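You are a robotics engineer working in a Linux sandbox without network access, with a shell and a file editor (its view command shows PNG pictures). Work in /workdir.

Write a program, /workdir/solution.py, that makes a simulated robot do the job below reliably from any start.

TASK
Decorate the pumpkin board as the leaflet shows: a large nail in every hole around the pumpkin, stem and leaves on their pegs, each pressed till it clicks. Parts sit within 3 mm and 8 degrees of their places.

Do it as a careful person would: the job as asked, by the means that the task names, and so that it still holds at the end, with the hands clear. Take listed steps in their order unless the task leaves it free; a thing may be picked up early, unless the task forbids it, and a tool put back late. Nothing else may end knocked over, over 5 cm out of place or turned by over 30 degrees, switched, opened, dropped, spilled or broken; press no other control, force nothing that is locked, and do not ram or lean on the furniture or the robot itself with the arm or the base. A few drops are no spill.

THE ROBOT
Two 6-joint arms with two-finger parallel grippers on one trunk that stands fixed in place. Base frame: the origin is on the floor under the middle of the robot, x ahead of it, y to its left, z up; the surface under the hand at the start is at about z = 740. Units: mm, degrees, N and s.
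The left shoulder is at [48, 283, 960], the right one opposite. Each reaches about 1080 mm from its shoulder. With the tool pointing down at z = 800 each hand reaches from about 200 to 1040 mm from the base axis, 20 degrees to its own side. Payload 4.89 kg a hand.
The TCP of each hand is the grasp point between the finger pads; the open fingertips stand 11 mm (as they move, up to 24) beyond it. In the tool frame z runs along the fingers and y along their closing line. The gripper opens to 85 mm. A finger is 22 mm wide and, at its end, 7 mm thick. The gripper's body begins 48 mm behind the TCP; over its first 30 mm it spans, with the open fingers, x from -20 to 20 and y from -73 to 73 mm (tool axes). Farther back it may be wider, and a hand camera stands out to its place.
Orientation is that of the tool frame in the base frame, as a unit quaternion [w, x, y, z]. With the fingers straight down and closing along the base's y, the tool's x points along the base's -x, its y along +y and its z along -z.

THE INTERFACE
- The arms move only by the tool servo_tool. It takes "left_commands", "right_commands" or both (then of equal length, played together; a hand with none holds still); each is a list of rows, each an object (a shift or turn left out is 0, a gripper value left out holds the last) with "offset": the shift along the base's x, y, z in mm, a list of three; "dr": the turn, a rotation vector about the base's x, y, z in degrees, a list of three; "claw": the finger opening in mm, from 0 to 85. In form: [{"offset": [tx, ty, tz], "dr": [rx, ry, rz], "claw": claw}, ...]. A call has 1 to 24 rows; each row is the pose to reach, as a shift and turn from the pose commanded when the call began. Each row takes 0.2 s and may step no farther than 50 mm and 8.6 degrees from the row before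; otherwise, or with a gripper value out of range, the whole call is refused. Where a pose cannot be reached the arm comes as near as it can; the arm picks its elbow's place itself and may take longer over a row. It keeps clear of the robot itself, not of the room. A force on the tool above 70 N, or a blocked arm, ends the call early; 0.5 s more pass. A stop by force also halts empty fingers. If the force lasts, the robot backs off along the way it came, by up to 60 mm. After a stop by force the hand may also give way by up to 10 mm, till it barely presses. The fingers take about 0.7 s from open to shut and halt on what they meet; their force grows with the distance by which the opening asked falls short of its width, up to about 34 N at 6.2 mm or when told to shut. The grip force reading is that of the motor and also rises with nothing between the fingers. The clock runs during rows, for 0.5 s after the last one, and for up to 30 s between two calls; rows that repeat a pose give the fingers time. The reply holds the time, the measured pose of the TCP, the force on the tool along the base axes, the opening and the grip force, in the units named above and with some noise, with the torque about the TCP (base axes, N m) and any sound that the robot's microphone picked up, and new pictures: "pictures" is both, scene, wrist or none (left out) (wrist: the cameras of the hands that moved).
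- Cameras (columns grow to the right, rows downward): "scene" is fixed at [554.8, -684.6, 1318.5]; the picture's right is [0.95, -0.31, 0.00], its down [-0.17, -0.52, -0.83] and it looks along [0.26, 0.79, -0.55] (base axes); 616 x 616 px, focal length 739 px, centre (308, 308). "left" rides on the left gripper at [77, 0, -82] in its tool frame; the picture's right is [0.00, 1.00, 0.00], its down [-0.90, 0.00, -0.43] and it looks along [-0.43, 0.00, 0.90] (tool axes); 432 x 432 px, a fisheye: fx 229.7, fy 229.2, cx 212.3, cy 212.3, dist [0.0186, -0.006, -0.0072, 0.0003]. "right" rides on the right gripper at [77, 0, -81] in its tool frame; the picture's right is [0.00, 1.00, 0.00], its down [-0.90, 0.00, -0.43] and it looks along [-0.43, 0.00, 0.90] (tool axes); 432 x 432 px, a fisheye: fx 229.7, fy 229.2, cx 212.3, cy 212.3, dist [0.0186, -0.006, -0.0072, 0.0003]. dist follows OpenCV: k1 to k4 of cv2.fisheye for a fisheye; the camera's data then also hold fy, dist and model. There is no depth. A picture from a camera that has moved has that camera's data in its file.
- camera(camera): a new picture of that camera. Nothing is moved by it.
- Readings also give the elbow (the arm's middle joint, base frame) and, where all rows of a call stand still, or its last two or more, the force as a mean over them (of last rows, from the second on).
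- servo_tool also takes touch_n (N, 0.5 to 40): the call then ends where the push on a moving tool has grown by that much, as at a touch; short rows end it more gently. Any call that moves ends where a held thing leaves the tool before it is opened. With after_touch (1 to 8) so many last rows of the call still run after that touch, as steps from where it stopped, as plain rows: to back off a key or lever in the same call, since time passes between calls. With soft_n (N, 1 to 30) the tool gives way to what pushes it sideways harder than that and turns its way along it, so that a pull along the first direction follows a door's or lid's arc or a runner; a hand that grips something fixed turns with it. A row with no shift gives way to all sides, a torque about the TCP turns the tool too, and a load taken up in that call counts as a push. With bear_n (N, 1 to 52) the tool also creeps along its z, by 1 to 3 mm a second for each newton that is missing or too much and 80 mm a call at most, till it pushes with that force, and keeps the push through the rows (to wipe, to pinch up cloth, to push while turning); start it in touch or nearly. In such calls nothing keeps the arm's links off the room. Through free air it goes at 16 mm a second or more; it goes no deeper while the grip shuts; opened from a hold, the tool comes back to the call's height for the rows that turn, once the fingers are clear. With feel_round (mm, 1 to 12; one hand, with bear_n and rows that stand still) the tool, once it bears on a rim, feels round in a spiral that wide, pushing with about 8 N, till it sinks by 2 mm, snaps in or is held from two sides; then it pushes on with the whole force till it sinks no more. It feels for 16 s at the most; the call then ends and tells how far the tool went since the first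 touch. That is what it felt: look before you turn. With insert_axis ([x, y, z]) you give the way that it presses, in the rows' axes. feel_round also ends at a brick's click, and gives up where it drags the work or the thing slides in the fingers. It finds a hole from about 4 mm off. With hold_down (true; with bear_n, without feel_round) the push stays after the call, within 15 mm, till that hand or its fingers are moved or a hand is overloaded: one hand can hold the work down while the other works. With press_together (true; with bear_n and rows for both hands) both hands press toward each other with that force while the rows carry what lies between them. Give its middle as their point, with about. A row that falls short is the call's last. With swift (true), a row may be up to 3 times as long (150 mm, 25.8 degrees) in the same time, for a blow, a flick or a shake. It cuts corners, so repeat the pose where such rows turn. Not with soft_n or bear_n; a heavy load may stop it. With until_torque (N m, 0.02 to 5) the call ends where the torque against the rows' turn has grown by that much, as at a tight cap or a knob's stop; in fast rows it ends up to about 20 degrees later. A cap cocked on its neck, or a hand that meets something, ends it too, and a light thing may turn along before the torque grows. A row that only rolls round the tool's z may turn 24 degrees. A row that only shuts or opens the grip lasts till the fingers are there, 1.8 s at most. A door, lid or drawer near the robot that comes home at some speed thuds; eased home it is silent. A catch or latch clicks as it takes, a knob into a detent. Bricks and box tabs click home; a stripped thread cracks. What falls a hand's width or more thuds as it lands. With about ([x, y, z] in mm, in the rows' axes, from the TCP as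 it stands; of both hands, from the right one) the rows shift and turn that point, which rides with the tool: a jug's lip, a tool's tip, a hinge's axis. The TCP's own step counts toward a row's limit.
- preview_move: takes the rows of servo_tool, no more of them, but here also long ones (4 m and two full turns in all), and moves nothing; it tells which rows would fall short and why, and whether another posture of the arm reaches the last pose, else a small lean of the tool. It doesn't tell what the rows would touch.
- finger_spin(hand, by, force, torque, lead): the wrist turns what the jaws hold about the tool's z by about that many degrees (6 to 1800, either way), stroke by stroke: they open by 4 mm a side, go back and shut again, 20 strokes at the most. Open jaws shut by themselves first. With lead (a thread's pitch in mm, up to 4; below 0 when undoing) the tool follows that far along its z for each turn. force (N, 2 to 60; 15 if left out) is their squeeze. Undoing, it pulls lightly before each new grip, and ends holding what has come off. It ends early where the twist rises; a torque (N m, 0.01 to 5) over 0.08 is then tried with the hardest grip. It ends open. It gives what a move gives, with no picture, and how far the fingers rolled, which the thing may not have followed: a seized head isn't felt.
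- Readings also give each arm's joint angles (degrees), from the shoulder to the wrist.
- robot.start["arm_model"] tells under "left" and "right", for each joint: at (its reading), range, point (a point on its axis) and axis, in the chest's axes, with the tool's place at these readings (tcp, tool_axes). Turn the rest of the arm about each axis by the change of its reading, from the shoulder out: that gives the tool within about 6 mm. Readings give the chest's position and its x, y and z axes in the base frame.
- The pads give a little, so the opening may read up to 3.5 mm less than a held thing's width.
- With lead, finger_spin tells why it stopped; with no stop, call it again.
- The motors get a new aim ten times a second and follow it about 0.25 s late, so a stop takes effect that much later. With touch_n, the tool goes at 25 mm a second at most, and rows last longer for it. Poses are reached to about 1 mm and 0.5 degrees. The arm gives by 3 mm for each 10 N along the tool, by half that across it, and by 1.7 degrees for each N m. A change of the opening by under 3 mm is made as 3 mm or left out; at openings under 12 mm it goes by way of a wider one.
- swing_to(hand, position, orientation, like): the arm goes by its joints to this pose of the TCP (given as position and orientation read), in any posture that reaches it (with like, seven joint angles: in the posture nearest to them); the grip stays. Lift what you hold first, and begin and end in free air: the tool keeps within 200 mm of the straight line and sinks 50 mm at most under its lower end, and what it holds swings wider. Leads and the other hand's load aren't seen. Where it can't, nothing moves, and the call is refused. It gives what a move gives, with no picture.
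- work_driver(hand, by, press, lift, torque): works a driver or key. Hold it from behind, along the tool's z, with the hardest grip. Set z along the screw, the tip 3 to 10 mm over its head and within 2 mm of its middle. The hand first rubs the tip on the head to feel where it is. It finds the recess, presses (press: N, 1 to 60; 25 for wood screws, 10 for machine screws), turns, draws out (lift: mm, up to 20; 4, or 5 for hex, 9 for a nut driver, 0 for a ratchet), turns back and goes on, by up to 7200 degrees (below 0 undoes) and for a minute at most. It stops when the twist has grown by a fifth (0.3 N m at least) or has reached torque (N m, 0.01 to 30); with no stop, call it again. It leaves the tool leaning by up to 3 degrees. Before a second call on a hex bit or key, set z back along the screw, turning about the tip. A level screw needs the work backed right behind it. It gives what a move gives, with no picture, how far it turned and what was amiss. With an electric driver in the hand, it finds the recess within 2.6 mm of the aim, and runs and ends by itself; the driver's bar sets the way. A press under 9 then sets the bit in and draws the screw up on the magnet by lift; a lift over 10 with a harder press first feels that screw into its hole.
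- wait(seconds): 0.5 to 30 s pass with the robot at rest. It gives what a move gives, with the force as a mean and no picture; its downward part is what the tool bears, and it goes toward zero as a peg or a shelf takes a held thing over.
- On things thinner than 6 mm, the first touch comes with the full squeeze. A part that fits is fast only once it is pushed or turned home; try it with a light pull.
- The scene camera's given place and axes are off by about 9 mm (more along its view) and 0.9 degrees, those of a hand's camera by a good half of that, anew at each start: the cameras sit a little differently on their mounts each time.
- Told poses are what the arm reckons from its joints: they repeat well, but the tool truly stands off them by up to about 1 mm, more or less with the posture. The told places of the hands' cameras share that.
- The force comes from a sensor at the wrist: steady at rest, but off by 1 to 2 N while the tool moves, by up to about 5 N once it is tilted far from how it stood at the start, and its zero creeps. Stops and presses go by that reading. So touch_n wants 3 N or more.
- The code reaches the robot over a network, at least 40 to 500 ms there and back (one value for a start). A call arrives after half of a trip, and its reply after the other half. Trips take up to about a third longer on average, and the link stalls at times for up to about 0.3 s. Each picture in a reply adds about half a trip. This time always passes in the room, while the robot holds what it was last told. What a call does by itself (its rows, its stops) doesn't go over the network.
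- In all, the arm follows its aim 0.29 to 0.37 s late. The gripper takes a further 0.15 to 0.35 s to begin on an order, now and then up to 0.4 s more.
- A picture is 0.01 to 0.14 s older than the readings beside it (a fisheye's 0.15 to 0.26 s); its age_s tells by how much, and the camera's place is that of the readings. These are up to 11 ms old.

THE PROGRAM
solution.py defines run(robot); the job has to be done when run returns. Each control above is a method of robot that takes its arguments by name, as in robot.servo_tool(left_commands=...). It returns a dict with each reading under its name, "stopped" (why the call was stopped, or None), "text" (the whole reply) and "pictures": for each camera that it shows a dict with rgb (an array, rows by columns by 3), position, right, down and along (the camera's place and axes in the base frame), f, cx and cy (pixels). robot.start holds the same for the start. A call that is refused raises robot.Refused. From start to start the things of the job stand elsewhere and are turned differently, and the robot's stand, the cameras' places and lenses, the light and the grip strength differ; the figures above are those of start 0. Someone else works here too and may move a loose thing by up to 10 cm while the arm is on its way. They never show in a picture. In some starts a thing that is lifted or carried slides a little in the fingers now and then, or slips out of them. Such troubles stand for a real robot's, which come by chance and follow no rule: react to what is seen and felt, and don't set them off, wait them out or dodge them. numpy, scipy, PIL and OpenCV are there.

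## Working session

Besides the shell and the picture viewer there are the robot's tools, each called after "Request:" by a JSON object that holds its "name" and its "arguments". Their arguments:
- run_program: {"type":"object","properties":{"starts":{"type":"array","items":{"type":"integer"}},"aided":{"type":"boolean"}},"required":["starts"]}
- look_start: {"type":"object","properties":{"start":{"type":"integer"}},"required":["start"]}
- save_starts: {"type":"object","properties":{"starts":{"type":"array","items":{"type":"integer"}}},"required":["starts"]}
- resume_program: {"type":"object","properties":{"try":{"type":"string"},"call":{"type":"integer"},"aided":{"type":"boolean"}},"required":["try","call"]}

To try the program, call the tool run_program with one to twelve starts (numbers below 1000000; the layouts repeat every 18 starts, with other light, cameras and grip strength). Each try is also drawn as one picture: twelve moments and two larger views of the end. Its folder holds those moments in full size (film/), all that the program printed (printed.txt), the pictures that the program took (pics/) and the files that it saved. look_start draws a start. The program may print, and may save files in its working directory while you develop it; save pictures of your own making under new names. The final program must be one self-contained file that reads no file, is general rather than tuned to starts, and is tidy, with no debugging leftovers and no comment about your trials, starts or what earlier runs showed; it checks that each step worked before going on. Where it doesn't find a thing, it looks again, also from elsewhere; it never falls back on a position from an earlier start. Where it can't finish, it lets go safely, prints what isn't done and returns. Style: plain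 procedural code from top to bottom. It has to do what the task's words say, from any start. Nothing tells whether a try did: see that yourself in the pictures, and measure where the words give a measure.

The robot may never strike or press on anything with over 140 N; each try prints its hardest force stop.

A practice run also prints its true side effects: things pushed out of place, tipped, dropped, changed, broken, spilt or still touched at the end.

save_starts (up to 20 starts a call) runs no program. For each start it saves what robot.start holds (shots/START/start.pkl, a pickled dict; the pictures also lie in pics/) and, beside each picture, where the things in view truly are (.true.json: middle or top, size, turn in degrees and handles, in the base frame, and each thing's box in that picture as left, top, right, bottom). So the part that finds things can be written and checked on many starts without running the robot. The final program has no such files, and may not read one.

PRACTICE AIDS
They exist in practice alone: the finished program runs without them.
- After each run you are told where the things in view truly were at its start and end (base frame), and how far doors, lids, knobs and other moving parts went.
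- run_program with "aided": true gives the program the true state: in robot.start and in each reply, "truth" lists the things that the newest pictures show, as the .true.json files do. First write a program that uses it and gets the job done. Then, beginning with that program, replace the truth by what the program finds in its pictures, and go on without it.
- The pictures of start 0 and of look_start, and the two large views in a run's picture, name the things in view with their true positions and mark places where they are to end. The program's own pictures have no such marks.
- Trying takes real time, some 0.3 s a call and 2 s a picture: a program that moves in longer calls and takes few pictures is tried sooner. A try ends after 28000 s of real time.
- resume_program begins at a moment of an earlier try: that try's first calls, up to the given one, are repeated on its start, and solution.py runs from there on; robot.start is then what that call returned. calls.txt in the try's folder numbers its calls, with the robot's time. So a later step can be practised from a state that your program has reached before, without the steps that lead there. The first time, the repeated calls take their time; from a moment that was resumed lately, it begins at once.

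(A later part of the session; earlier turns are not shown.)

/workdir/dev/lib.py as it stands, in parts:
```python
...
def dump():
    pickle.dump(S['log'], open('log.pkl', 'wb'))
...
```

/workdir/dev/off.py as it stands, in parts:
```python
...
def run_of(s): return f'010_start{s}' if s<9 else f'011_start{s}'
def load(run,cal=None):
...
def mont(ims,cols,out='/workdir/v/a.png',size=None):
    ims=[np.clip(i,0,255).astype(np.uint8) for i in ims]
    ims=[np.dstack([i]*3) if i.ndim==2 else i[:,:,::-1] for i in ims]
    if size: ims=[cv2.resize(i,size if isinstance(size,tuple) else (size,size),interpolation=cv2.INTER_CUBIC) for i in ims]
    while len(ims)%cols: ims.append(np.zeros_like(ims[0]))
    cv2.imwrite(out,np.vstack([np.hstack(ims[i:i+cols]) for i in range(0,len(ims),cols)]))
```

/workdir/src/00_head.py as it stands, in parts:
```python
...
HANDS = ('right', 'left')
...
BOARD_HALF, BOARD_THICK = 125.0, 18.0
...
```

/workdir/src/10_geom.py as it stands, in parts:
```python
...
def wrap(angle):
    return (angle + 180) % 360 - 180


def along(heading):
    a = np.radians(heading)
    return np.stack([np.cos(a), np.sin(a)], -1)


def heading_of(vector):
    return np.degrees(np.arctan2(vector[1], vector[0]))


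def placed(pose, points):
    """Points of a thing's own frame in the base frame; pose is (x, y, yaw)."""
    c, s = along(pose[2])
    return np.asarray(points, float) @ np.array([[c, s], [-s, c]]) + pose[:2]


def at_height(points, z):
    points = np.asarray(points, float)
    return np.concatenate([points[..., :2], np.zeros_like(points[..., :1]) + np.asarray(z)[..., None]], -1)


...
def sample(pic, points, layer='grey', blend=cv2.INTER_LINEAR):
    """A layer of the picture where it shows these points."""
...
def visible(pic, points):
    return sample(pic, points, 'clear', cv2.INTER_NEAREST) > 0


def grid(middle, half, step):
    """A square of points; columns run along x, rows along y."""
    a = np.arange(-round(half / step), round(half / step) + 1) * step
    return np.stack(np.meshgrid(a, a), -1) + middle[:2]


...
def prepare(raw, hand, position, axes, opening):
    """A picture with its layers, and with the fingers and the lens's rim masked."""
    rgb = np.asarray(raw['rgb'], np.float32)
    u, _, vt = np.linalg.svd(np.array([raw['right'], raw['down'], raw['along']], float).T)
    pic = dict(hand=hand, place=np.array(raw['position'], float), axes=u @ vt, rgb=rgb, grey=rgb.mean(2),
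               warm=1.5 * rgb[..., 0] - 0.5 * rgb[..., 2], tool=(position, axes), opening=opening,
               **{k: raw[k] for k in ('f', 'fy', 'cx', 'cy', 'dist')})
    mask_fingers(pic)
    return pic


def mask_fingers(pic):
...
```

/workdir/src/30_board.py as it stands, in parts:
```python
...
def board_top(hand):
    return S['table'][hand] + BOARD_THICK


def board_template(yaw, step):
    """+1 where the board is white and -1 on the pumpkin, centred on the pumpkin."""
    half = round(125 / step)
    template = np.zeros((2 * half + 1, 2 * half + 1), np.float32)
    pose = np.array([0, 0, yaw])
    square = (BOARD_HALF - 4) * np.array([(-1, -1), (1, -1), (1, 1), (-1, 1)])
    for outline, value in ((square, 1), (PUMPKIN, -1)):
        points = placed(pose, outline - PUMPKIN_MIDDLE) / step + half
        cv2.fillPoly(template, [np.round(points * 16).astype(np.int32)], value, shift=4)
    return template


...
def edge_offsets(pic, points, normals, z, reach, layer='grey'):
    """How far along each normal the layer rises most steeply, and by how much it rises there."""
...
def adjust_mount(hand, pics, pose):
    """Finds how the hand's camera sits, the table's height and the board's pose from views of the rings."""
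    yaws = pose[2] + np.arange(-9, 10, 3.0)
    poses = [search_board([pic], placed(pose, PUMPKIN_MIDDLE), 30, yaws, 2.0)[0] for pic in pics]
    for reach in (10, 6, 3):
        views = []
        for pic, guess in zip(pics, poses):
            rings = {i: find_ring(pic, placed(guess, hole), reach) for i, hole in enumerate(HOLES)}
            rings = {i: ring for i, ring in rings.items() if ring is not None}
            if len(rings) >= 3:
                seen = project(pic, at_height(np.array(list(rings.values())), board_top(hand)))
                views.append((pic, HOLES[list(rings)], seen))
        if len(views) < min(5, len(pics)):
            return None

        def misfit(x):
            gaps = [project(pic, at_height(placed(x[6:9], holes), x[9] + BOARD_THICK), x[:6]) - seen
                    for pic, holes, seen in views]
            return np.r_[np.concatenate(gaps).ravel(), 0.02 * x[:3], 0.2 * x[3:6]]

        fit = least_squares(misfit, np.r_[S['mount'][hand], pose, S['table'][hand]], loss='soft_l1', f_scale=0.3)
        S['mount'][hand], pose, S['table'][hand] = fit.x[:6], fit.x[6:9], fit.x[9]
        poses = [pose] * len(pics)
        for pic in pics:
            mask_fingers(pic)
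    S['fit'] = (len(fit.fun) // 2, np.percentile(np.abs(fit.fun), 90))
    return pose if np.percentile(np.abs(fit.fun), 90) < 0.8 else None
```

```bash
cd /workdir/src
python3 - <<'E'
s=open('00_head.py').read()
s=s.replace("\nS = {}\n",'''
PART_THICK, PEG_TALL, PEG_HALF = 12.0, 9.0, 4.0
PEGS = {'stem': np.array([-0.5, 73.4]), 'yellow leaf': np.array([-53.4, 82.3]), 'green leaf': np.array([39.6, 85.4])}
STEM_CORNERS = np.array([
    (-14.3, 60.2), (13.5, 60.2), (11.8, 76), (7.8, 93), (0.5, 106.5), (-10.8, 114.5), (-24.5, 112.3),
    (-31.3, 102.4), (-23.5, 97.5), (-16.5, 101.3), (-10.3, 95.2), (-9.7, 79)])
LEAF_ENDS = {'yellow leaf': np.array([(-36.7, 79.5), (-99.5, 92.2)]), 'green leaf': np.array([(22.8, 81.4), (84.8, 96.0)])}
LEAF_HALF_WIDTHS = np.array([0, 8.5, 13.4, 15.8, 16.9, 16.8, 16.4, 14.5, 12.8, 10.2, 7.3, 4.0, 0])
BLOCK = np.array([(-74, -36), (74, -36), (74, 36), (-74, 36)], float)
SQUARE = np.array([(-1, -1), (1, -1), (1, 1), (-1, 1)], float)
NAIL_LENGTH, HEAD_RADIUS, NAIL_SLOPE, NAIL_STANDS = 39.0, 5.5, 6.0, 28.0

S = {}
''')
open('00_head.py','w').write(s)
s=open('10_geom.py').read()
s=s.replace("""    pic = dict(hand=hand, place=np.array(raw['position'], float), axes=u @ vt, rgb=rgb, grey=rgb.mean(2),
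               warm=1.5 * rgb[..., 0] - 0.5 * rgb[..., 2], tool=(position, axes), opening=opening,
""","""    logs = np.log(cv2.GaussianBlur(rgb, (0, 0), 0.8) + 8)
    pic = dict(hand=hand, place=np.array(raw['position'], float), axes=u @ vt, rgb=rgb, grey=rgb.mean(2),
               warm=1.5 * rgb[..., 0] - 0.5 * rgb[..., 2], hue=logs[..., :2] - logs[..., 1:],
               tool=(position, axes), opening=opening,
""")
open('10_geom.py','w').write(s)
s=open('30_board.py').read()
s=s.replace("square = (BOARD_HALF - 4) * np.array([(-1, -1), (1, -1), (1, 1), (-1, 1)])\n    for outline, value in ((square, 1)","for outline, value in (((BOARD_HALF - 4) * SQUARE, 1)").replace("    S['fit'] = (len(fit.fun) // 2, np.percentile(np.abs(fit.fun), 90))\n","")
open('30_board.py','w').write(s)
E
cat > 40_map.py <<'E'

# ---------------------------------------------------------------- the table and what stands on it

CORNER, CELLS = np.array([280.0, -620.0]), (1440, 1000)
TALL = 270.0


def cells(step):
    """The middle of every step-th cell of the table's map, which has one cell to the mm."""
    return np.stack(np.meshgrid(np.arange(0, CELLS[1], step), np.arange(0, CELLS[0], step)), -1) + CORNER


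def enlarge(layer, step):
    shift = np.array([[step, 0, 0], [0, step, 0]], np.float32)
    return cv2.warpAffine(layer.astype(np.float32), shift, CELLS[::-1], borderMode=cv2.BORDER_REPLICATE)


def lookup(layer, points):
    k = np.round(np.asarray(points)[..., :2] - CORNER).astype(int)
    return layer[np.clip(k[..., 1], 0, CELLS[0] - 1), np.clip(k[..., 0], 0, CELLS[1] - 1)]


def paint(layer, outline, value, margin=0):
    points = [np.round((outline - CORNER) * 16).astype(np.int32)]
    cv2.fillPoly(layer, points, value, shift=4)
    if margin:
        cv2.polylines(layer, points, True, value, 2 * margin, shift=4)


def grown(layer, radius):
    return cv2.dilate(layer, cv2.getStructuringElement(cv2.MORPH_ELLIPSE, (2 * radius + 1, 2 * radius + 1)))


def learn_table_hue(hand, pics):
    """The table is the bluest large thing in view; all hues are measured from it."""
    hues = np.concatenate([pic['hue'][::4, ::4][pic['clear'][::4, ::4] > 0] for pic in pics])
    S['table hue'][hand] = np.median(hues[hues.sum(1) < np.median(hues.sum(1))], 0)


def hue_at(pic, points):
    return sample(pic, points, 'hue') - S['table hue'][pic['hand']]


def view_weight(pic, points):
    """Near views from straight above count most."""
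    distance = np.linalg.norm(points - pic['place'], axis=-1)
    return visible(pic, points) * (distance / 200) ** -4 * (np.abs(pic['place'][2] - points[..., 2]) / distance) ** 6


def hue_mosaic(pics, points, height):
    total, weight = np.zeros(points.shape[:-1] + (2,)), np.zeros(points.shape[:-1])
    for pic in pics:
        near = np.linalg.norm(points - pic['place'][:2], axis=-1) < 1.5 * (pic['place'][2] - S['table'][pic['hand']])
        if near.any():
            surface = at_height(points, S['table'][pic['hand']] + height)[near]
            w = view_weight(pic, surface) ** 2
            total[near] += w[:, None] * hue_at(pic, surface)
            weight[near] += w
    return (total / (weight[..., None] + 1e-30)).astype(np.float32), weight > 0


def carve(pics, bare, step):
    """For each cell, the height up to which no view shows the bare table behind it."""
    points = cells(step)
    covered = (lookup(bare, points) == 0) & (lookup(grown(bare, 60), points) > 0)
    levels = np.r_[np.arange(4, 60, 6.0), np.arange(64, TALL, 15.0)]
    column = np.repeat(points[covered][:, None], len(levels), 1)
    seen, free = np.zeros(column.shape[:2]), np.zeros(column.shape[:2])
    for pic in pics:
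        table = S['table'][pic['hand']]
        near = np.linalg.norm(column[:, 0] - pic['place'][:2], axis=1) < 420
        spots = at_height(column[near], table + levels)
        drop = pic['place'][2] - spots[..., 2:]
        behind = pic['place'] + (spots - pic['place']) * (pic['place'][2] - table) / np.maximum(drop, 1)
        shown = visible(pic, spots) & (drop[..., 0] > 20)
        seen[near] += shown
        free[near] += shown & (hue_at(pic, spots).sum(-1) < 0.05) & (lookup(bare, behind) > 0)
    solid = (seen >= 2) & (free < np.maximum(1, 0.15 * seen))
    heights = np.where(lookup(bare, points) > 0, 0, TALL)
    heights[covered] = (solid * (levels + 6)).max(1)
    return enlarge(heights, step)


def match_outline(inside, outside, points, outline, yaws):
    """Where the outline best encloses the first likeness and keeps the second out: pose and score."""
    step = points[0, 1, 0] - points[0, 0, 0]
    half = int(np.linalg.norm(outline, axis=1).max() / step) + 6
    best = (np.zeros(3), -1.0)
    for yaw in yaws:
        body = np.zeros((2 * half + 1, 2 * half + 1), np.float32)
        corners = placed(np.array([0, 0, yaw]), outline) / step + half
        cv2.fillPoly(body, [np.round(corners * 16).astype(np.int32)], 1, shift=4)
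        band = grown(body, round(8 / step)) - body
        body = cv2.erode(body, np.ones((2, 2)))
        score = cv2.filter2D(inside, -1, body / body.sum()) - cv2.filter2D(outside, -1, band / band.sum())
        row, column = np.unravel_index(score.argmax(), score.shape)
        if score[row, column] > best[1]:
            best = np.r_[points[row, column], yaw], score[row, column]
    return best


def edge_points(outline, spacing):
    """Points along the sides of an anticlockwise outline, with their outward normals."""
    points, normals = [], []
    for a, b in zip(outline, np.roll(outline, -1, 0)):
        length = np.linalg.norm(b - a)
        n = max(1, round(length / spacing))
        points += [a + (b - a) * (k + 0.5) / n for k in range(n)]
        normals += [np.array([b[1] - a[1], a[0] - b[0]]) / length] * n
    return np.array(points), np.array(normals)


def fit_outline(pics, outline, pose, foot, thick, spacing, reaches=(4.0, 2.5, 1.5)):
    """Fits a flat coloured thing's silhouette; returns the pose and the share of its edge that agrees."""
    points, normals = edge_points(outline, spacing)
    for pic in pics:
        red, green, blue = np.moveaxis(pic['rgb'], -1, 0)
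        balance = np.exp(S['table hue'][pic['hand']])
        pic['pale'] = blue * balance[1] - (green + red / balance[0]) / 2
    for reach in reaches:
        where, out = placed(pose, points), placed(np.r_[0, 0, pose[2]], normals)
        targets, in_view = [], 0
        for pic in pics:
            facing = ((pic['place'][:2] - where) * out).sum(1) > 0
            z = S['table'][pic['hand']] + foot + np.where(facing, 0, thick)
            offset, rise = edge_offsets(pic, where, out, z[:, None], reach, 'pale')
            in_view += np.isfinite(rise).sum()
            good = np.flatnonzero(np.nan_to_num(rise) > 4)
            targets.append((good, where[good] + offset[good, None] * out[good], np.where(facing[good], 0.6, 1.0)))
        index, target, weight = (np.concatenate(column) for column in zip(*targets))
        if len(index) < 8:
            return pose, 0.0
        start = pose
        fit = least_squares(lambda p: np.r_[weight * ((placed(p, points[index]) - target) * out[index]).sum(1),
                                            0.05 * (p - start)], pose, loss='cauchy', f_scale=0.25 * reach)
        pose = fit.x
    return pose, (np.abs(fit.fun[:-3]) < 0.8).sum() / in_view


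def find_blocks(pics, heights):
    """The flat wooden blocks, which are as thick as the board."""
    points = cells(3)
    hue, _ = hue_mosaic(pics, points, BOARD_THICK)
    wood = np.clip(hue.sum(-1) / 0.15 - 1, 0, 1) * (lookup(grown(heights, 10), points) < 80)
    coloured = np.clip(hue.sum(-1) / 0.15 - 1, 0, 1)
    blocks = []
    for _ in range(3):
        pose, score = match_outline(wood, coloured, points, BLOCK, np.arange(0, 180, 6.0))
        if score < 0.75:
            break
        near = sorted(pics, key=lambda pic: np.linalg.norm(pic['place'][:2] - pose[:2]))[:8]
        pose, agreement = fit_outline(near, BLOCK, pose, 0, BOARD_THICK, 8, (6.0, 3.0, 2.0))
        if agreement > 0.6:
            blocks.append(pose)
        wood[np.linalg.norm(points - pose[:2], axis=-1) < 60] = 0
    return blocks


def map_table(pics):
    """Maps the table's extent, the blocks, and the height of everything that isn't part of the job."""
    hue, seen = hue_mosaic(pics, cells(2), 0)
    covered = ((cv2.GaussianBlur(hue.sum(-1), (0, 0), 1) > 0.06) | ~seen).astype(np.uint8)
    covered = enlarge(cv2.morphologyEx(covered, cv2.MORPH_OPEN, np.ones((4, 4))), 2)
    labels, _ = ndimage.label(covered < 0.5)
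    bare = (labels == 1 + np.bincount(labels.ravel())[1:].argmax()).astype(np.uint8)
    paint(bare, placed(S['board'], BOARD_HALF * SQUARE), 0)
    heights = carve(pics, bare, 4)
    S['blocks'] = find_blocks(pics, heights)
    for pose, outline in [(S['board'], BOARD_HALF * SQUARE)] + [(pose, BLOCK) for pose in S['blocks']]:
        paint(heights, placed(pose, outline), 0, 14)
    rows, columns = np.nonzero(cv2.erode(bare, np.ones((15, 15))))
    S['extent'] = CORNER + [columns.min() - 7, rows.min() - 7], CORNER + [columns.max() + 7, rows.max() + 7]
    heights[:, :columns.min()] = 0
    S['others'] = heights


def supports(margin=0):
    """The height of the flat surface under each cell: the table, the board or a block."""
    layer = np.zeros(CELLS, np.float32)
    for pose, outline in [(S['board'], BOARD_HALF * SQUARE)] + [(pose, BLOCK) for pose in S['blocks']]:
        paint(layer, placed(pose, outline), BOARD_THICK, margin)
    return layer

E
cat > /workdir/dev/t7.py <<'E'
exec(open('/workdir/dev/off.py').read())
cal=pickle.load(open('/workdir/dev/cal.pkl','rb'))
ims=[]; maps={}
for s in map(int,sys.argv[1].split(',')):
    pics,things=load(run_of(s),cal[s]); S['table hue']={}
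    for h in HANDS: learn_table_hue(h,[p for p in pics if p['hand']==h])
    t0=time.time(); map_table(pics)
    print(s,round(time.time()-t0,1),*S['extent'],*S['blocks'])
    H=np.maximum(S['others'],supports())
    im=cv2.applyColorMap((np.sqrt(H/TALL)*255).astype(np.uint8),cv2.COLORMAP_JET)[:,:,::-1]
    ims.append(im.transpose(1,0,2)[::-2,::-2])
    pickle.dump({k:S[k] for k in ('mount','table','board','table hue','blocks','extent','others')},open(f'/workdir/dev/map{s}.pkl','wb'))
mont(ims,2)
E
cd /workdir; python3 dev/t7.py 1,3,10,11,15,16
```

```text
1 4.1 [ 386. -627.] [1204.  602.]
3 3.9 [ 390. -627.] [1204.  604.]
10 5.1 [ 384. -627.] [1200.  602.]
11 5.0 [ 394. -627.] [1198.  600.]
15 5.1 [ 389. -627.] [1200.  600.]
16 5.0 [ 386. -627.] [1198.  704.]
```

View /workdir/v/a.png

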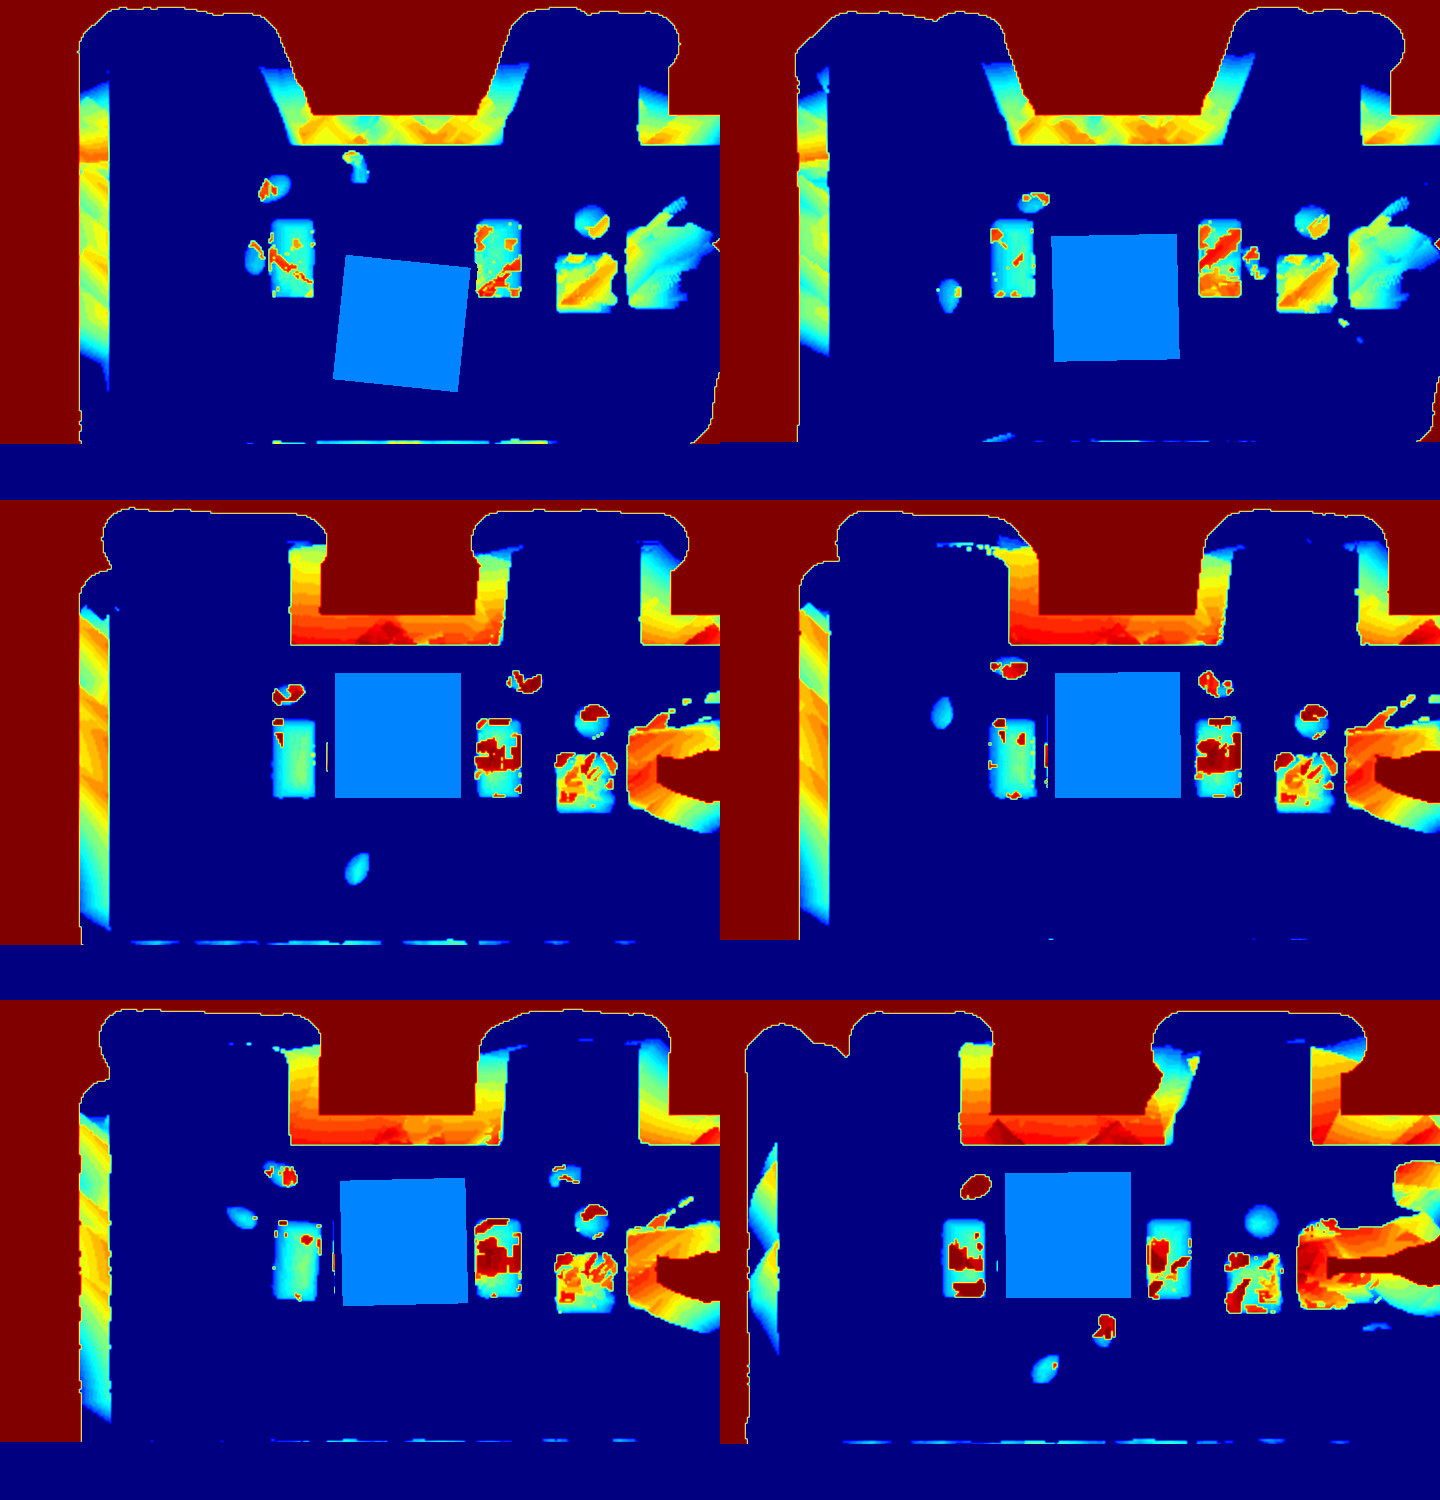

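```bash
cd /workdir; python3 - <<'E'
s=open('src/40_map.py').read()
a=s.index('def carve'); b=s.index('def match_outline')
s=s[:a]+'''def carve(pics, bare, step):
    """For each cell, the height from which on some view shows the bare table behind it."""
    points = cells(step)
    covered = (lookup(bare, points) == 0) & (lookup(grown(bare, 120), points) > 0)
    levels = np.r_[np.arange(4, 60, 6.0), np.arange(64, TALL, 12.0)]
    column = np.repeat(points[covered][:, None], len(levels), 1)
    free = np.zeros(column.shape[:2], bool)
    open_table = cv2.erode(bare, np.ones((5, 5)))
    for pic in pics:
        table = S['table'][pic['hand']]
        near = np.linalg.norm(column[:, 0] - pic['place'][:2], axis=1) < 420
        spots = at_height(column[near], table + levels)
        drop = pic['place'][2] - spots[..., 2:]
        behind = pic['place'] + (spots - pic['place']) * (pic['place'][2] - table) / np.maximum(drop, 1)
        free[near] |= (visible(pic, spots) & (drop[..., 0] > 20) & (lookup(open_table, behind) > 0)
                       & (hue_at(pic, spots).sum(-1) < 0.05))
    free = free[:, :-2] & free[:, 1:-1] & free[:, 2:]
    heights = np.where(lookup(bare, points) > 0, 0, TALL).astype(np.float32)
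    heights[covered] = np.where(free.any(1), levels[free.argmax(1)], TALL)
    tall = grown(np.where(heights > 80, cv2.medianBlur(heights, 3), 0), 4)
    return enlarge(np.where(heights > 0, np.maximum(heights, tall), 0), step)


'''+s[b:]
s=s.replace("    heights[:, :columns.min()] = 0\n","    heights[:, :columns.min() + 20] = 0\n    heights[rows.max() + 12:] = heights[:, columns.max() + 12:] = WALL\n").replace("TALL = 270.0","TALL, WALL = 270.0, 2000.0")
s=s.replace("(lookup(grown(heights, 10), points) < 80)","(lookup(heights, points) < 100)")
open('src/40_map.py','w').write(s)
E
sed -i 's/np.sqrt(H\/TALL)/np.sqrt(np.minimum(H,TALL)\/TALL)/' dev/t7.py; python3 dev/t7.py 1,3,10,11,15,16
```

```text
1 7.5 [ 386. -627.] [1204.  602.] [ 759.84 -179.21    0.18] [759.62 230.53   0.04]
3 7.2 [ 390. -627.] [1204.  604.] [ 760.21 -180.65   -0.  ] [759.85 230.38   0.11]
10 8.5 [ 384. -627.] [1200.  602.] [ 760.79 -179.51    0.03] [759.7  229.97  -0.06]
11 8.6 [ 394. -627.] [1198.  600.] [ 760.46 -179.48   -0.15] [759.57 230.18  -0.01]
15 8.4 [ 389. -627.] [1200.  600.] [ 759.84 -179.26    0.18] [756.16 222.71 175.5 ]
16 8.3 [ 386. -627.] [1198.  704.] [759.92 329.75   0.06] [760.4  -79.53  -0.08]
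```

View /workdir/v/a.png

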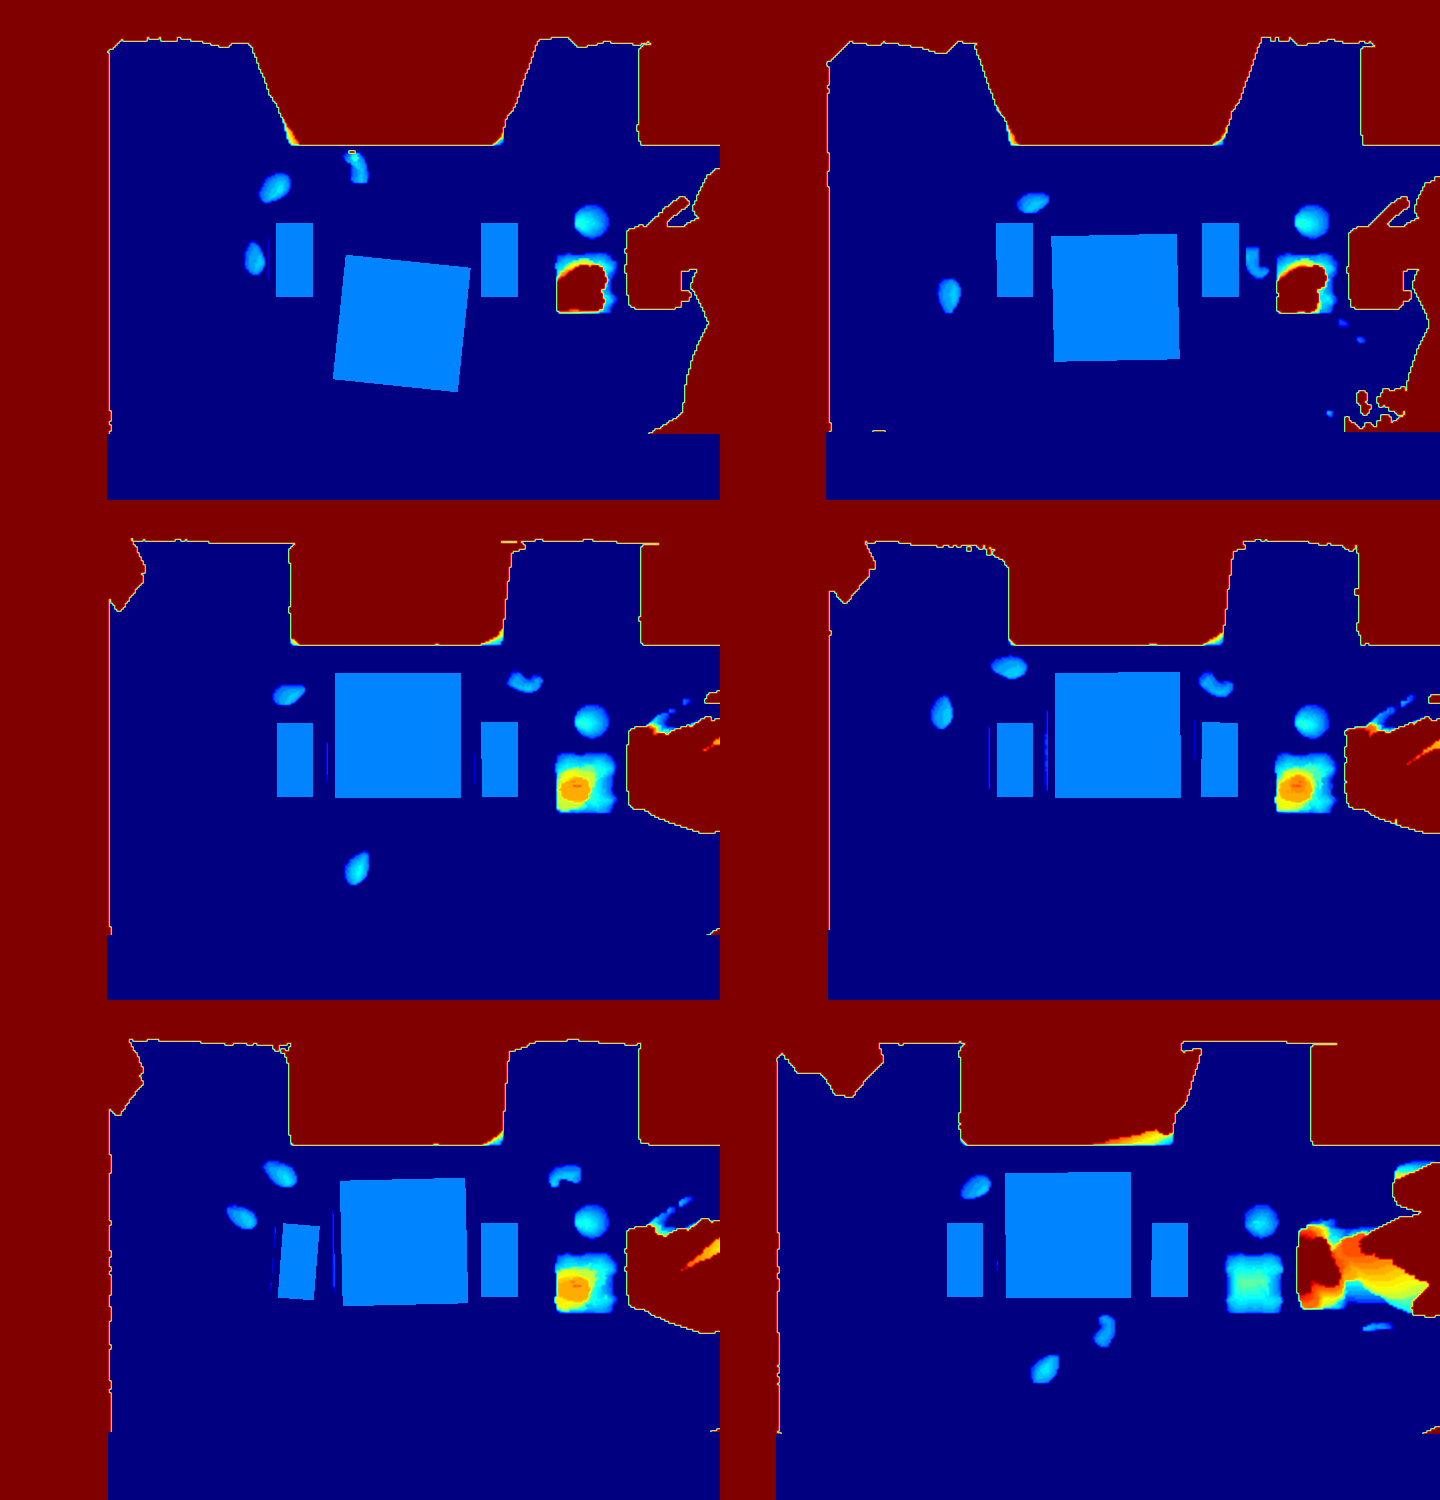

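```bash
cd /workdir/src
sed -i 's/paint(heights, placed(pose, outline), 0, 14)/paint(heights, placed(pose, outline), 0, 22)/' 40_map.py
cat > 50_things.py <<'E'

# ---------------------------------------------------------------- finding the parts and the nails

def part_outline(name):
    """The part's outline, anticlockwise, about its hole and in the axes that it has on the board."""
    if name == 'stem':
        return STEM_CORNERS - PEGS[name]
    base, tip = LEAF_ENDS[name] - PEGS[name]
    spine = np.linspace(base, tip, len(LEAF_HALF_WIDTHS))
    across = LEAF_HALF_WIDTHS[:, None] * along(heading_of(tip - base) + 90)
    return np.r_[spine - across, (spine + across)[-2:0:-1]]


def part_likeness(name, hue):
    red, yellow = hue[..., 0], hue[..., 1]
    if name == 'yellow leaf':
        return np.clip((yellow - 0.55) / 0.2, 0, 1) * (red > 0.08) * (red < 0.5)
    if name == 'green leaf':
        return np.clip((yellow - 0.12) / 0.15, 0, 1) * (red < 0.03)
    return np.clip((red + yellow - 0.1) / 0.12, 0, 1) * (red > 0.4 * yellow) * (red < 0.6)


def find_part(name, pics, points):
    """The part as a dict of its pose and the height that it lies on, or None."""
    flat = supports()
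    support = lookup(flat, points)
    hue, _ = hue_mosaic(pics, points, support + PART_THICK)
    blocks = np.zeros(CELLS, np.float32)
    for pose in S['blocks']:
        paint(blocks, placed(pose, BLOCK), 1, 4)
    elsewhere = lookup(blocks, points) == 0
    inside = part_likeness(name, hue) * (elsewhere | (name != 'stem'))
    outside = np.clip(hue.sum(-1) / 0.06 - 1 - support / 12, 0, 1) * elsewhere
    outline = part_outline(name)
    for _ in range(3):
        pose, score = match_outline(inside, outside, points, outline, np.arange(0, 360, 8.0))
        if score < 0.45:
            return None
        foot = float(lookup(flat, placed(pose, outline.mean(0))))
        near = sorted(pics, key=lambda pic: -view_weight(pic, at_height(pose, S['table'][pic['hand']])))[:3]
        fits = [fit_outline(near, outline, start, foot, PART_THICK, 3) for start in part_starts(name, pose)]
        fitted, agreement = max(fits, key=lambda fit: fit[1])
        if agreement > 0.55:
            return dict(name=name, pose=fitted, foot=foot, agreement=agreement, score=score)
        inside[np.linalg.norm(points - placed(pose, outline.mean(0)), axis=-1) < 20] = 0
    return None


def part_starts(name, pose):
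    """The pose itself and, since a leaf looks much the same both ways round, its reverse."""
    middle = part_outline(name).mean(0)
    reverse = np.r_[placed(pose, 2 * middle), pose[2] + 180]
    return [pose] if name == 'stem' else [pose, reverse]


def surface_kinds():
    """Labels each cell by the even ground that a lying nail would show against; 0 where there is none."""
    kinds = (grown(S['others'], 2) < 12).astype(np.uint8)
    board = S['board']
    for pose, outline, kind in [(board, BOARD_HALF * SQUARE, 2)] + [(pose, BLOCK, 4) for pose in S['blocks']]:
        paint(kinds, placed(pose, outline), 0, 1)
        paint(kinds, placed(pose, outline - 2 * np.sign(outline)), kind)
    paint(kinds, placed(board, PUMPKIN), 0, 3)
    paint(kinds, placed(board, PUMPKIN - 3 * PUMPKIN_NORMALS), 3)
    for hole in HOLES:
        paint(kinds, placed(board, hole + 4 * SQUARE), 0)
    for name, peg in PEGS.items():
        paint(kinds, placed(board, peg + part_outline(name)), 0, 5)
    return kinds


def relief(pics, points, step, kinds, flat):
    """Fine light and dark marks at the points (x, y, height over the table), and how well each is seen."""
    total, weight = np.zeros(points.shape[:2], np.float32), np.zeros(points.shape[:2], np.float32)
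    for pic in pics:
        table = S['table'][pic['hand']]
        near = np.abs(points[..., :2] - pic['place'][:2]).max(-1) < 1.1 * (pic['place'][2] - table)
        if not near.any():
            continue
        window = ndimage.find_objects(near.astype(int))[0]
        spots = points[window] + table * UP
        sight = (pic['place'] - spots) / (pic['place'][2] - spots[..., 2:])
        rise = points[window][..., 2:]
        kind = lookup(kinds, spots)
        ground = lookup(flat, spots)
        usable = visible(pic, spots) & (lookup(kinds, spots - sight * (rise - ground[..., None])) == kind)
        usable &= lookup(flat, spots + sight * np.maximum(BOARD_THICK + 1.5 - rise, 0)) <= ground
        usable &= (hue_at(pic, spots).sum(-1) < 0.3) | (kind == 4)
        level = np.log(np.maximum(sample(pic, spots, 'grey', cv2.INTER_CUBIC), 0) + 25)
        marks = np.zeros_like(level)
        for value in np.unique(kind[kind > 0]):
            mask = (usable & (kind == value)).astype(np.float32)
            around, share = (cv2.GaussianBlur(a, (0, 0), 3 / step) for a in (level * mask, mask))
            marks += mask * (level - around / (share + 1e-6)) * (-1 if value in (2, 4) else 1)
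        w = view_weight(pic, spots) * usable * (kind > 0)
        total[window] += w * marks
        weight[window] += w
    return total / (weight + 1e-9), np.clip(weight / 0.03, 0, 1)


def nail_template(heading, step):
    """A lying nail about its middle as relief would show it, and the patch that it is judged in."""
    points = grid(np.zeros(2), 28, step)
    s, t = points @ along(heading) + NAIL_LENGTH / 2, np.abs(points @ along(heading + 90))
    shank = np.clip((np.clip((NAIL_LENGTH - s) / 3, 0, 1.4) - t) / step + 0.5, 0, 1) * (s > 0) * (s < NAIL_LENGTH)
    head = np.clip((1 - np.abs(s)) / step + 0.5, 0, 1) * np.clip((5.3 - t) / step + 0.5, 0, 1)
    shape = cv2.GaussianBlur(np.maximum(shank, 0.8 * head).astype(np.float32), (0, 0), 0.7 / step)
    patch = ((s > -6) & (s < NAIL_LENGTH + 6) & (t < 6 + 2 * (s < 6))).astype(np.float32)
    template = (shape - cv2.GaussianBlur(shape, (0, 0), 3 / step)) * patch
    return template / np.linalg.norm(template), patch


def nail_score(marks, sure, heading, step):
    template, patch = nail_template(heading, step)
    marks = marks * sure
    energy = cv2.filter2D(marks * marks, -1, patch)
    return cv2.filter2D(marks, -1, template) / np.sqrt(np.maximum(energy, 0) + 0.02 ** 2 * patch.sum())


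def fit_lying_nail(pics, nail, kinds, flat):
    """Refines a nail's middle and heading with its slope allowed for; tries it both ways round."""
    step, best = 0.5, dict(nail, score=-1.0)
    local = grid(np.zeros(2), 34, step)
    height = nail['foot'] + np.clip(3.4 - local[..., 0] * np.tan(np.radians(NAIL_SLOPE)), 1.2, HEAD_RADIUS)
    for flip in (0, 180):
        pose = nail['pose'] + [0, 0, flip]
        for turns in (np.arange(-6, 6.1, 1.5), np.arange(-1.5, 1.6, 0.5)):
            marks, sure = relief(pics, at_height(placed(pose, local), height), step, kinds, flat)
            scores = np.array([nail_score(marks, sure, angle, step)[56:-56, 56:-56] for angle in turns])
            k, row, column = np.unravel_index(scores.argmax(), scores.shape)
            share = np.maximum(scores[k] - 0.85 * scores.max(), 0)[..., None] + 1e-12
            shift = (share * local[56:-56, 56:-56]).sum((0, 1)) / share.sum()
            pose = np.r_[placed(pose, shift), pose[2] + turns[k]]
        if scores.max() > best['score']:
            best = dict(nail, pose=pose, score=scores.max())
    return best


def find_lying_nails(pics, points, least=0.4):
    """The lying nails as dicts of pose (middle, heading from head to tip), foot and score, the surest first."""
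    kinds, flat = surface_kinds(), supports()
    marks, sure = relief(pics, at_height(points, lookup(flat, points) + 3.4), 1.0, kinds, flat)
    headings = np.arange(0, 360, 7.5)
    best, which = np.zeros_like(marks), np.zeros_like(marks)
    for heading in headings:
        score = nail_score(marks, sure, heading, 1.0)
        which[score > best] = heading
        best = np.maximum(best, score)
    nails = []
    peaks = np.argwhere((best == ndimage.maximum_filter(best, 7)) & (best > least - 0.08))
    for row, column in sorted(peaks, key=lambda k: -best[tuple(k)])[:60]:
        nail = dict(name='nail', pose=np.r_[points[row, column], which[row, column]], standing=False,
                    foot=float(lookup(flat, points[row, column])))
        if not any(same_nail(nail, other) for other in nails):
            near = sorted(pics, key=lambda pic: -view_weight(pic, at_height(nail['pose'], S['table'][pic['hand']])))
            nail = fit_lying_nail(near[:8], nail, kinds, flat)
            if nail['score'] > least and not any(same_nail(nail, other) for other in nails):
                nails.append(nail)
    return sorted(nails, key=lambda nail: -nail['score'])


def same_nail(a, b):
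    gap = placed(np.r_[0, 0, -b['pose'][2]], a['pose'][:2] - b['pose'][:2])
    return abs(gap[0]) < 26 and abs(gap[1]) < 4 or np.linalg.norm(gap) < 8


def find_standing_nails(pics):
    """Nails that stand in a block: their heads hide the wood in every view."""
    nails = []
    r = np.linalg.norm(grid(np.zeros(2), 9, 0.5), axis=-1)
    disc, ring = ((mask / mask.sum()).astype(np.float32) for mask in (r < HEAD_RADIUS - 0.5, (r > 6.5) & (r < 9)))
    for pose in S['blocks']:
        local = grid(np.zeros(2), 76, 0.5)[76:-76]
        points = placed(pose, local)
        total, weight = np.zeros(local.shape[:2]), np.zeros(local.shape[:2])
        for pic in pics:
            top = board_top(pic['hand'])
            spots = at_height(points, top + NAIL_STANDS)
            behind = pic['place'] + (spots - pic['place']) * (pic['place'][2] - top) / (pic['place'][2] - spots[..., 2:])
            inside = np.abs(placed(np.r_[0, 0, -pose[2]], behind[..., :2] - pose[:2])) < BLOCK[2] - 2
            w = view_weight(pic, spots) * inside.all(-1)
            total += w * np.clip(hue_at(pic, spots).sum(-1) / 0.18 - 0.7, 0, 1)
            weight += w
        wood = np.where(weight > 0.01, total / (weight + 1e-9), 1).astype(np.float32)
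        score = cv2.filter2D(wood, -1, ring) - cv2.filter2D(wood, -1, disc)
        for row, column in np.argwhere((score == ndimage.maximum_filter(score, 25)) & (score > 0.55)):
            nails.append(dict(name='nail', pose=np.r_[points[row, column], 0], standing=True, foot=BOARD_THICK,
                              score=score[row, column]))
    return nails

E
cat > /workdir/dev/t8.py <<'E'
exec(open('/workdir/dev/off.py').read())
import os
cal=pickle.load(open('/workdir/dev/cal.pkl','rb'))
NM={'stem':'curly stem','yellow leaf':'thick yellow leaf','green leaf':'thick green leaf'}
for s in map(int,sys.argv[1].split(',')):
    pics,things=load(run_of(s),cal[s]); S['table hue']={}
    for h in HANDS: learn_table_hue(h,[p for p in pics if p['hand']==h])
    fn=f'/workdir/dev/map{s}.pkl'
    if os.path.exists(fn): S.update(pickle.load(open(fn,'rb')))
    else:
        map_table(pics); pickle.dump({k:S[k] for k in ('mount','table','board','table hue','blocks','extent','others')},open(fn,'wb'))
    t0=time.time(); out=[]; parts={}
    for n in PEGS:
        p=find_part(n,pics,cells(2)); parts[n]=p
        T=[t for t in things if t['name']==NM[n]]
        if p is None: out.append(n+' NONE'); continue
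        paint(S['others'],placed(p['pose'],part_outline(n)),0,14)
        w=placed(p['pose'],part_outline(n).mean(0))
        out.append(f"{n[0]} {p['score']:.2f}/{p['agreement']:.2f}"+(f" d{np.linalg.norm(w-T[0]['centre'][:2]):.0f} y{wrap(p['pose'][2]-T[0]['yaw']):.0f}" if T else ''))
    t1=time.time()
    N=find_lying_nails(pics,cells(1)[200:1240,100:900],0.3); St=find_standing_nails(pics); t2=time.time()
    T=[t for t in things if t['name']=='large nail']; good=[]; bad=[]; err=[]
    for n in N:
        d=[np.linalg.norm(n['pose'][:2]-t['centre'][:2]) for t in T]; k=np.argmin(d)
        if d[k]<5: good.append(n['score']); err.append(placed(np.r_[0,0,-n['pose'][2]],n['pose'][:2]-T[k]['centre'][:2])); T[k]['hit']=1
        else: bad.append((round(float(n['score']),2),*n['pose'][:2].round().astype(int).tolist()))
    err=np.array(err)
    print(s,len(S['blocks']),*out,f'| {len(good)} low',np.sort(good)[:3],'err',err.mean(0),abs(err).max(0),'other',bad[:4],'missed',[t['centre'] for t in T if 'hit' not in t],'st',[(n['pose'][:2].round(1).tolist(),round(float(n['score']),2)) for n in St],f'{t1-t0:.0f}s {t2-t1:.0f}s',flush=True)
    pickle.dump((parts,N,St),open(f'/workdir/dev/things{s}.pkl','wb'))
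E
cd /workdir; rm dev/map*.pkl; export OMP_NUM_THREADS=1; (python3 dev/t8.py 0,1,2,3,4,5,6,7,8 > /tmp/a.txt 2>&1 &  python3 dev/t8.py 9,10,11,12,13,14,15,16,17 > /tmp/b.txt 2>&1; wait); cat /tmp/a.txt /tmp/b.txt
```

```text
0 1 s 0.87/0.70 y 0.56/0.82 g 0.77/0.77 | 14 low [0.63 0.68 0.71] err [ 0.48 -0.03] [2.14 0.84] other [(0.79, 989, -68), (0.63, 989, -164), (0.62, 400, 339), (0.61, 989, -137)] missed [[888.0, -239.0, 743.0], [570.0, -75.0, 743.0]] st [] 7s 21s
1 2 s 0.77/0.67 d3 y1 yellow leaf NONE g 0.91/0.92 | 13 low [0.57 0.62 0.63] err [-0.   -0.23] [4.44 0.83] other [(0.67, 728, -127), (0.66, 754, 287), (0.6, 397, 566), (0.59, 397, 470)] missed [[819.0, -83.0, 743.0], [885.0, -117.0, 743.0], [650.0, -182.0, 743.0]] st [] 7s 21s
2 2 s 0.82/0.66 d4 y-1 y 0.50/0.72 g 0.89/0.77 | 15 low [0.72 0.72 0.73] err [ 1.25 -0.26] [3.57 1.01] other [(0.77, 988, -81), (0.65, 1005, -188), (0.64, 400, 345), (0.63, 395, 577)] missed [[553.0, -131.0, 743.0]] st [] 7s 23s
3 2 s 0.81/0.62 d3 y-0 y 0.61/0.82 g 0.88/0.75 d2 y1 | 16 low [0.64 0.64 0.67] err [0.31 0.08] [4.01 1.57] other [(0.64, 766, -225), (0.6, 399, 137), (0.59, 821, -129), (0.59, 818, 144)] missed [] st [] 7s 22s
4 1 stem NONE y 0.55/0.83 g 0.86/0.81 | 13 low [0.7  0.74 0.75] err [0.52 0.15] [3.31 1.41] other [(0.7, 513, 177), (0.63, 397, 580), (0.62, 999, -211), (0.62, 401, 341)] missed [[513.0, 182.0, 743.0], [782.0, 182.0, 743.0], [604.0, -98.0, 743.0]] st [] 10s 21s
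5 2 s 0.82/0.65 d4 y0 y 0.61/0.92 g 0.79/0.75 d1 y1 | 15 low [0.66 0.69 0.73] err [-0.11 -0.07] [2.66 1.43] other [(0.62, 1032, -199), (0.58, 701, 89), (0.55, 397, 578), (0.54, 698, -102)] missed [[549.0, 186.0, 743.0]] st [] 6s 23s
6 2 s 0.85/0.74 d4 y0 y 0.52/0.85 d2 y-0 g 0.71/0.83 d2 y1 | 16 low [0.56 0.62 0.71] err [-0.32  0.18] [4.7  0.64] other [(0.66, 1008, -133), (0.65, 802, 202), (0.62, 821, 337), (0.6, 397, 590)] missed [] st [] 7s 24s
7 2 s 0.74/0.75 y 0.55/0.85 g 0.86/0.89 | 14 low [0.61 0.64 0.64] err [-0.49  0.02] [2.97 1.02] other [(0.83, 682, -129), (0.59, 817, 170), (0.56, 945, 67), (0.56, 945, 35)] missed [[523.0, -33.0, 743.0]] st [] 7s 23s
8 1 s 0.83/0.73 d4 y-0 y 0.54/0.67 g 0.84/0.60 d4 y2 | 15 low [0.55 0.6  0.64] err [-1.38 -0.09] [4.02 0.87] other [(0.77, 840, 170), (0.68, 798, 169), (0.68, 685, 121), (0.67, 760, 170)] missed [[747.0, 247.0, 743.0]] st [] 7s 24s
9 2 s 0.69/0.63 y 0.51/0.79 g 0.70/0.73 | 14 low [0.57 0.74 0.78] err [0.68 0.22] [3.86 1.3 ] other [(0.69, 562, 26), (0.67, 916, 151), (0.64, 810, 152), (0.64, 761, 152)] missed [[643.0, -150.0, 743.0]] st [] 9s 27s
10 2 s 0.76/0.64 y 0.65/0.90 g 0.87/0.63 | 16 low [0.64 0.68 0.73] err [0.23 0.11] [3.75 1.2 ] other [(0.67, 782, 153), (0.65, 909, 152), (0.64, 719, 153), (0.64, 846, 153)] missed [] st [] 8s 27s
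11 2 s 0.78/0.62 y 0.53/0.95 g 0.86/0.91 | 14 low [0.53 0.68 0.73] err [ 0.19 -0.05] [3.36 1.05] other [(0.66, 396, 523), (0.6, 945, 12), (0.59, 401, -415), (0.59, 877, 394)] missed [[824.0, -236.0, 743.0], [842.0, -215.0, 743.0]] st [] 9s 27s
12 2 s 0.74/0.63 y 0.47/0.89 g 0.78/0.77 | 13 low [0.67 0.73 0.75] err [0.09 0.18] [1.83 0.85] other [(0.82, 612, 19), (0.65, 1113, -195), (0.64, 905, 152), (0.61, 397, 394)] missed [[720.0, 248.0, 767.0], [545.0, -235.0, 743.0]] st [([720.3, 248.1], 0.81)] 8s 26s
13 2 s 0.79/0.63 y 0.57/0.96 g 0.81/0.87 | 13 low [0.55 0.63 0.65] err [-0.41 -0.2 ] [4.46 0.77] other [(0.63, 915, 153), (0.6, 987, -165), (0.6, 400, 291), (0.59, 396, 496)] missed [[669.0, -20.0, 743.0], [592.0, -194.0, 743.0], [663.0, -58.0, 743.0]] st [] 8s 24s
14 2 s 0.77/0.75 d5 y-1 y 0.63/0.91 d1 y-1 g 0.93/0.72 d1 y1 | 14 low [0.54 0.57 0.67] err [-0.35  0.01] [3.67 1.46] other [(0.6, 680, 90), (0.59, 916, 152), (0.57, 398, 140), (0.56, 945, -28)] missed [[556.0, 41.0, 743.0], [608.0, -63.0, 743.0]] st [] 8s 24s
15 2 s 0.82/0.76 y 0.58/0.87 g 0.84/0.83 | 13 low [0.65 0.69 0.74] err [0.57 0.24] [3.54 1.71] other [(0.71, 808, 140), (0.69, 839, 141), (0.68, 690, 137), (0.65, 723, -118)] missed [[772.0, 205.0, 766.0], [569.0, -146.0, 743.0], [874.0, -201.0, 743.0]] st [([772.8, 204.3], 0.79)] 9s 29s
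16 2 s 0.67/0.72 d4 y-0 y 0.51/0.94 g 0.78/0.67 | 16 low [0.7  0.72 0.73] err [ 0.01 -0.18] [2.95 1.12] other [(0.64, 399, 295), (0.63, 398, -331), (0.62, 396, 517), (0.61, 772, 252)] missed [] st [] 8s 27s
17 1 s 0.84/0.68 y 0.53/0.91 g 0.77/0.95 | 15 low [0.55 0.64 0.67] err [-0.41 -0.11] [4.39 1.17] other [(0.66, 911, 152), (0.64, 801, 153), (0.59, 709, 153), (0.59, 397, 511)] missed [] st [] 8s 23s
```

```bash
cd /workdir; cat > dev/t9.py <<'E'
exec(open('/workdir/dev/off.py').read())
s=int(sys.argv[1])
pics,things=load(run_of(s)); S.update(pickle.load(open(f'/workdir/dev/map{s}.pkl','rb')))
for p in pics: mask_fingers(p)
parts,N,St=pickle.load(open(f'/workdir/dev/things{s}.pkl','rb'))
for n,p in parts.items():
    if p: paint(S['others'],placed(p['pose'],part_outline(n)),0,14)
P=cells(1)[280:1080,200:800]; kinds,flat=surface_kinds(),supports()
marks,sure=relief(pics,at_height(P,lookup(flat,P)+3.4),1.0,kinds,flat)
im=np.dstack([128+600*marks*sure]*3); im[...,2]+=60*(1-sure)
im=cv2.resize(np.clip(im,0,255).astype(np.uint8),None,fx=2,fy=2,interpolation=cv2.INTER_CUBIC)
for n in N:
    if n['score']>0.55:
        u=(placed(n['pose'],[-27,0])-P[0,0])*2+0.5; cv2.circle(im,tuple(u.round().astype(int).tolist()),3,(255,0,0),-1)
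mont([im.transpose(1,0,2)[::-1,::-1]],1)
E
python3 dev/t9.py 13
```

```text
(no output)
```

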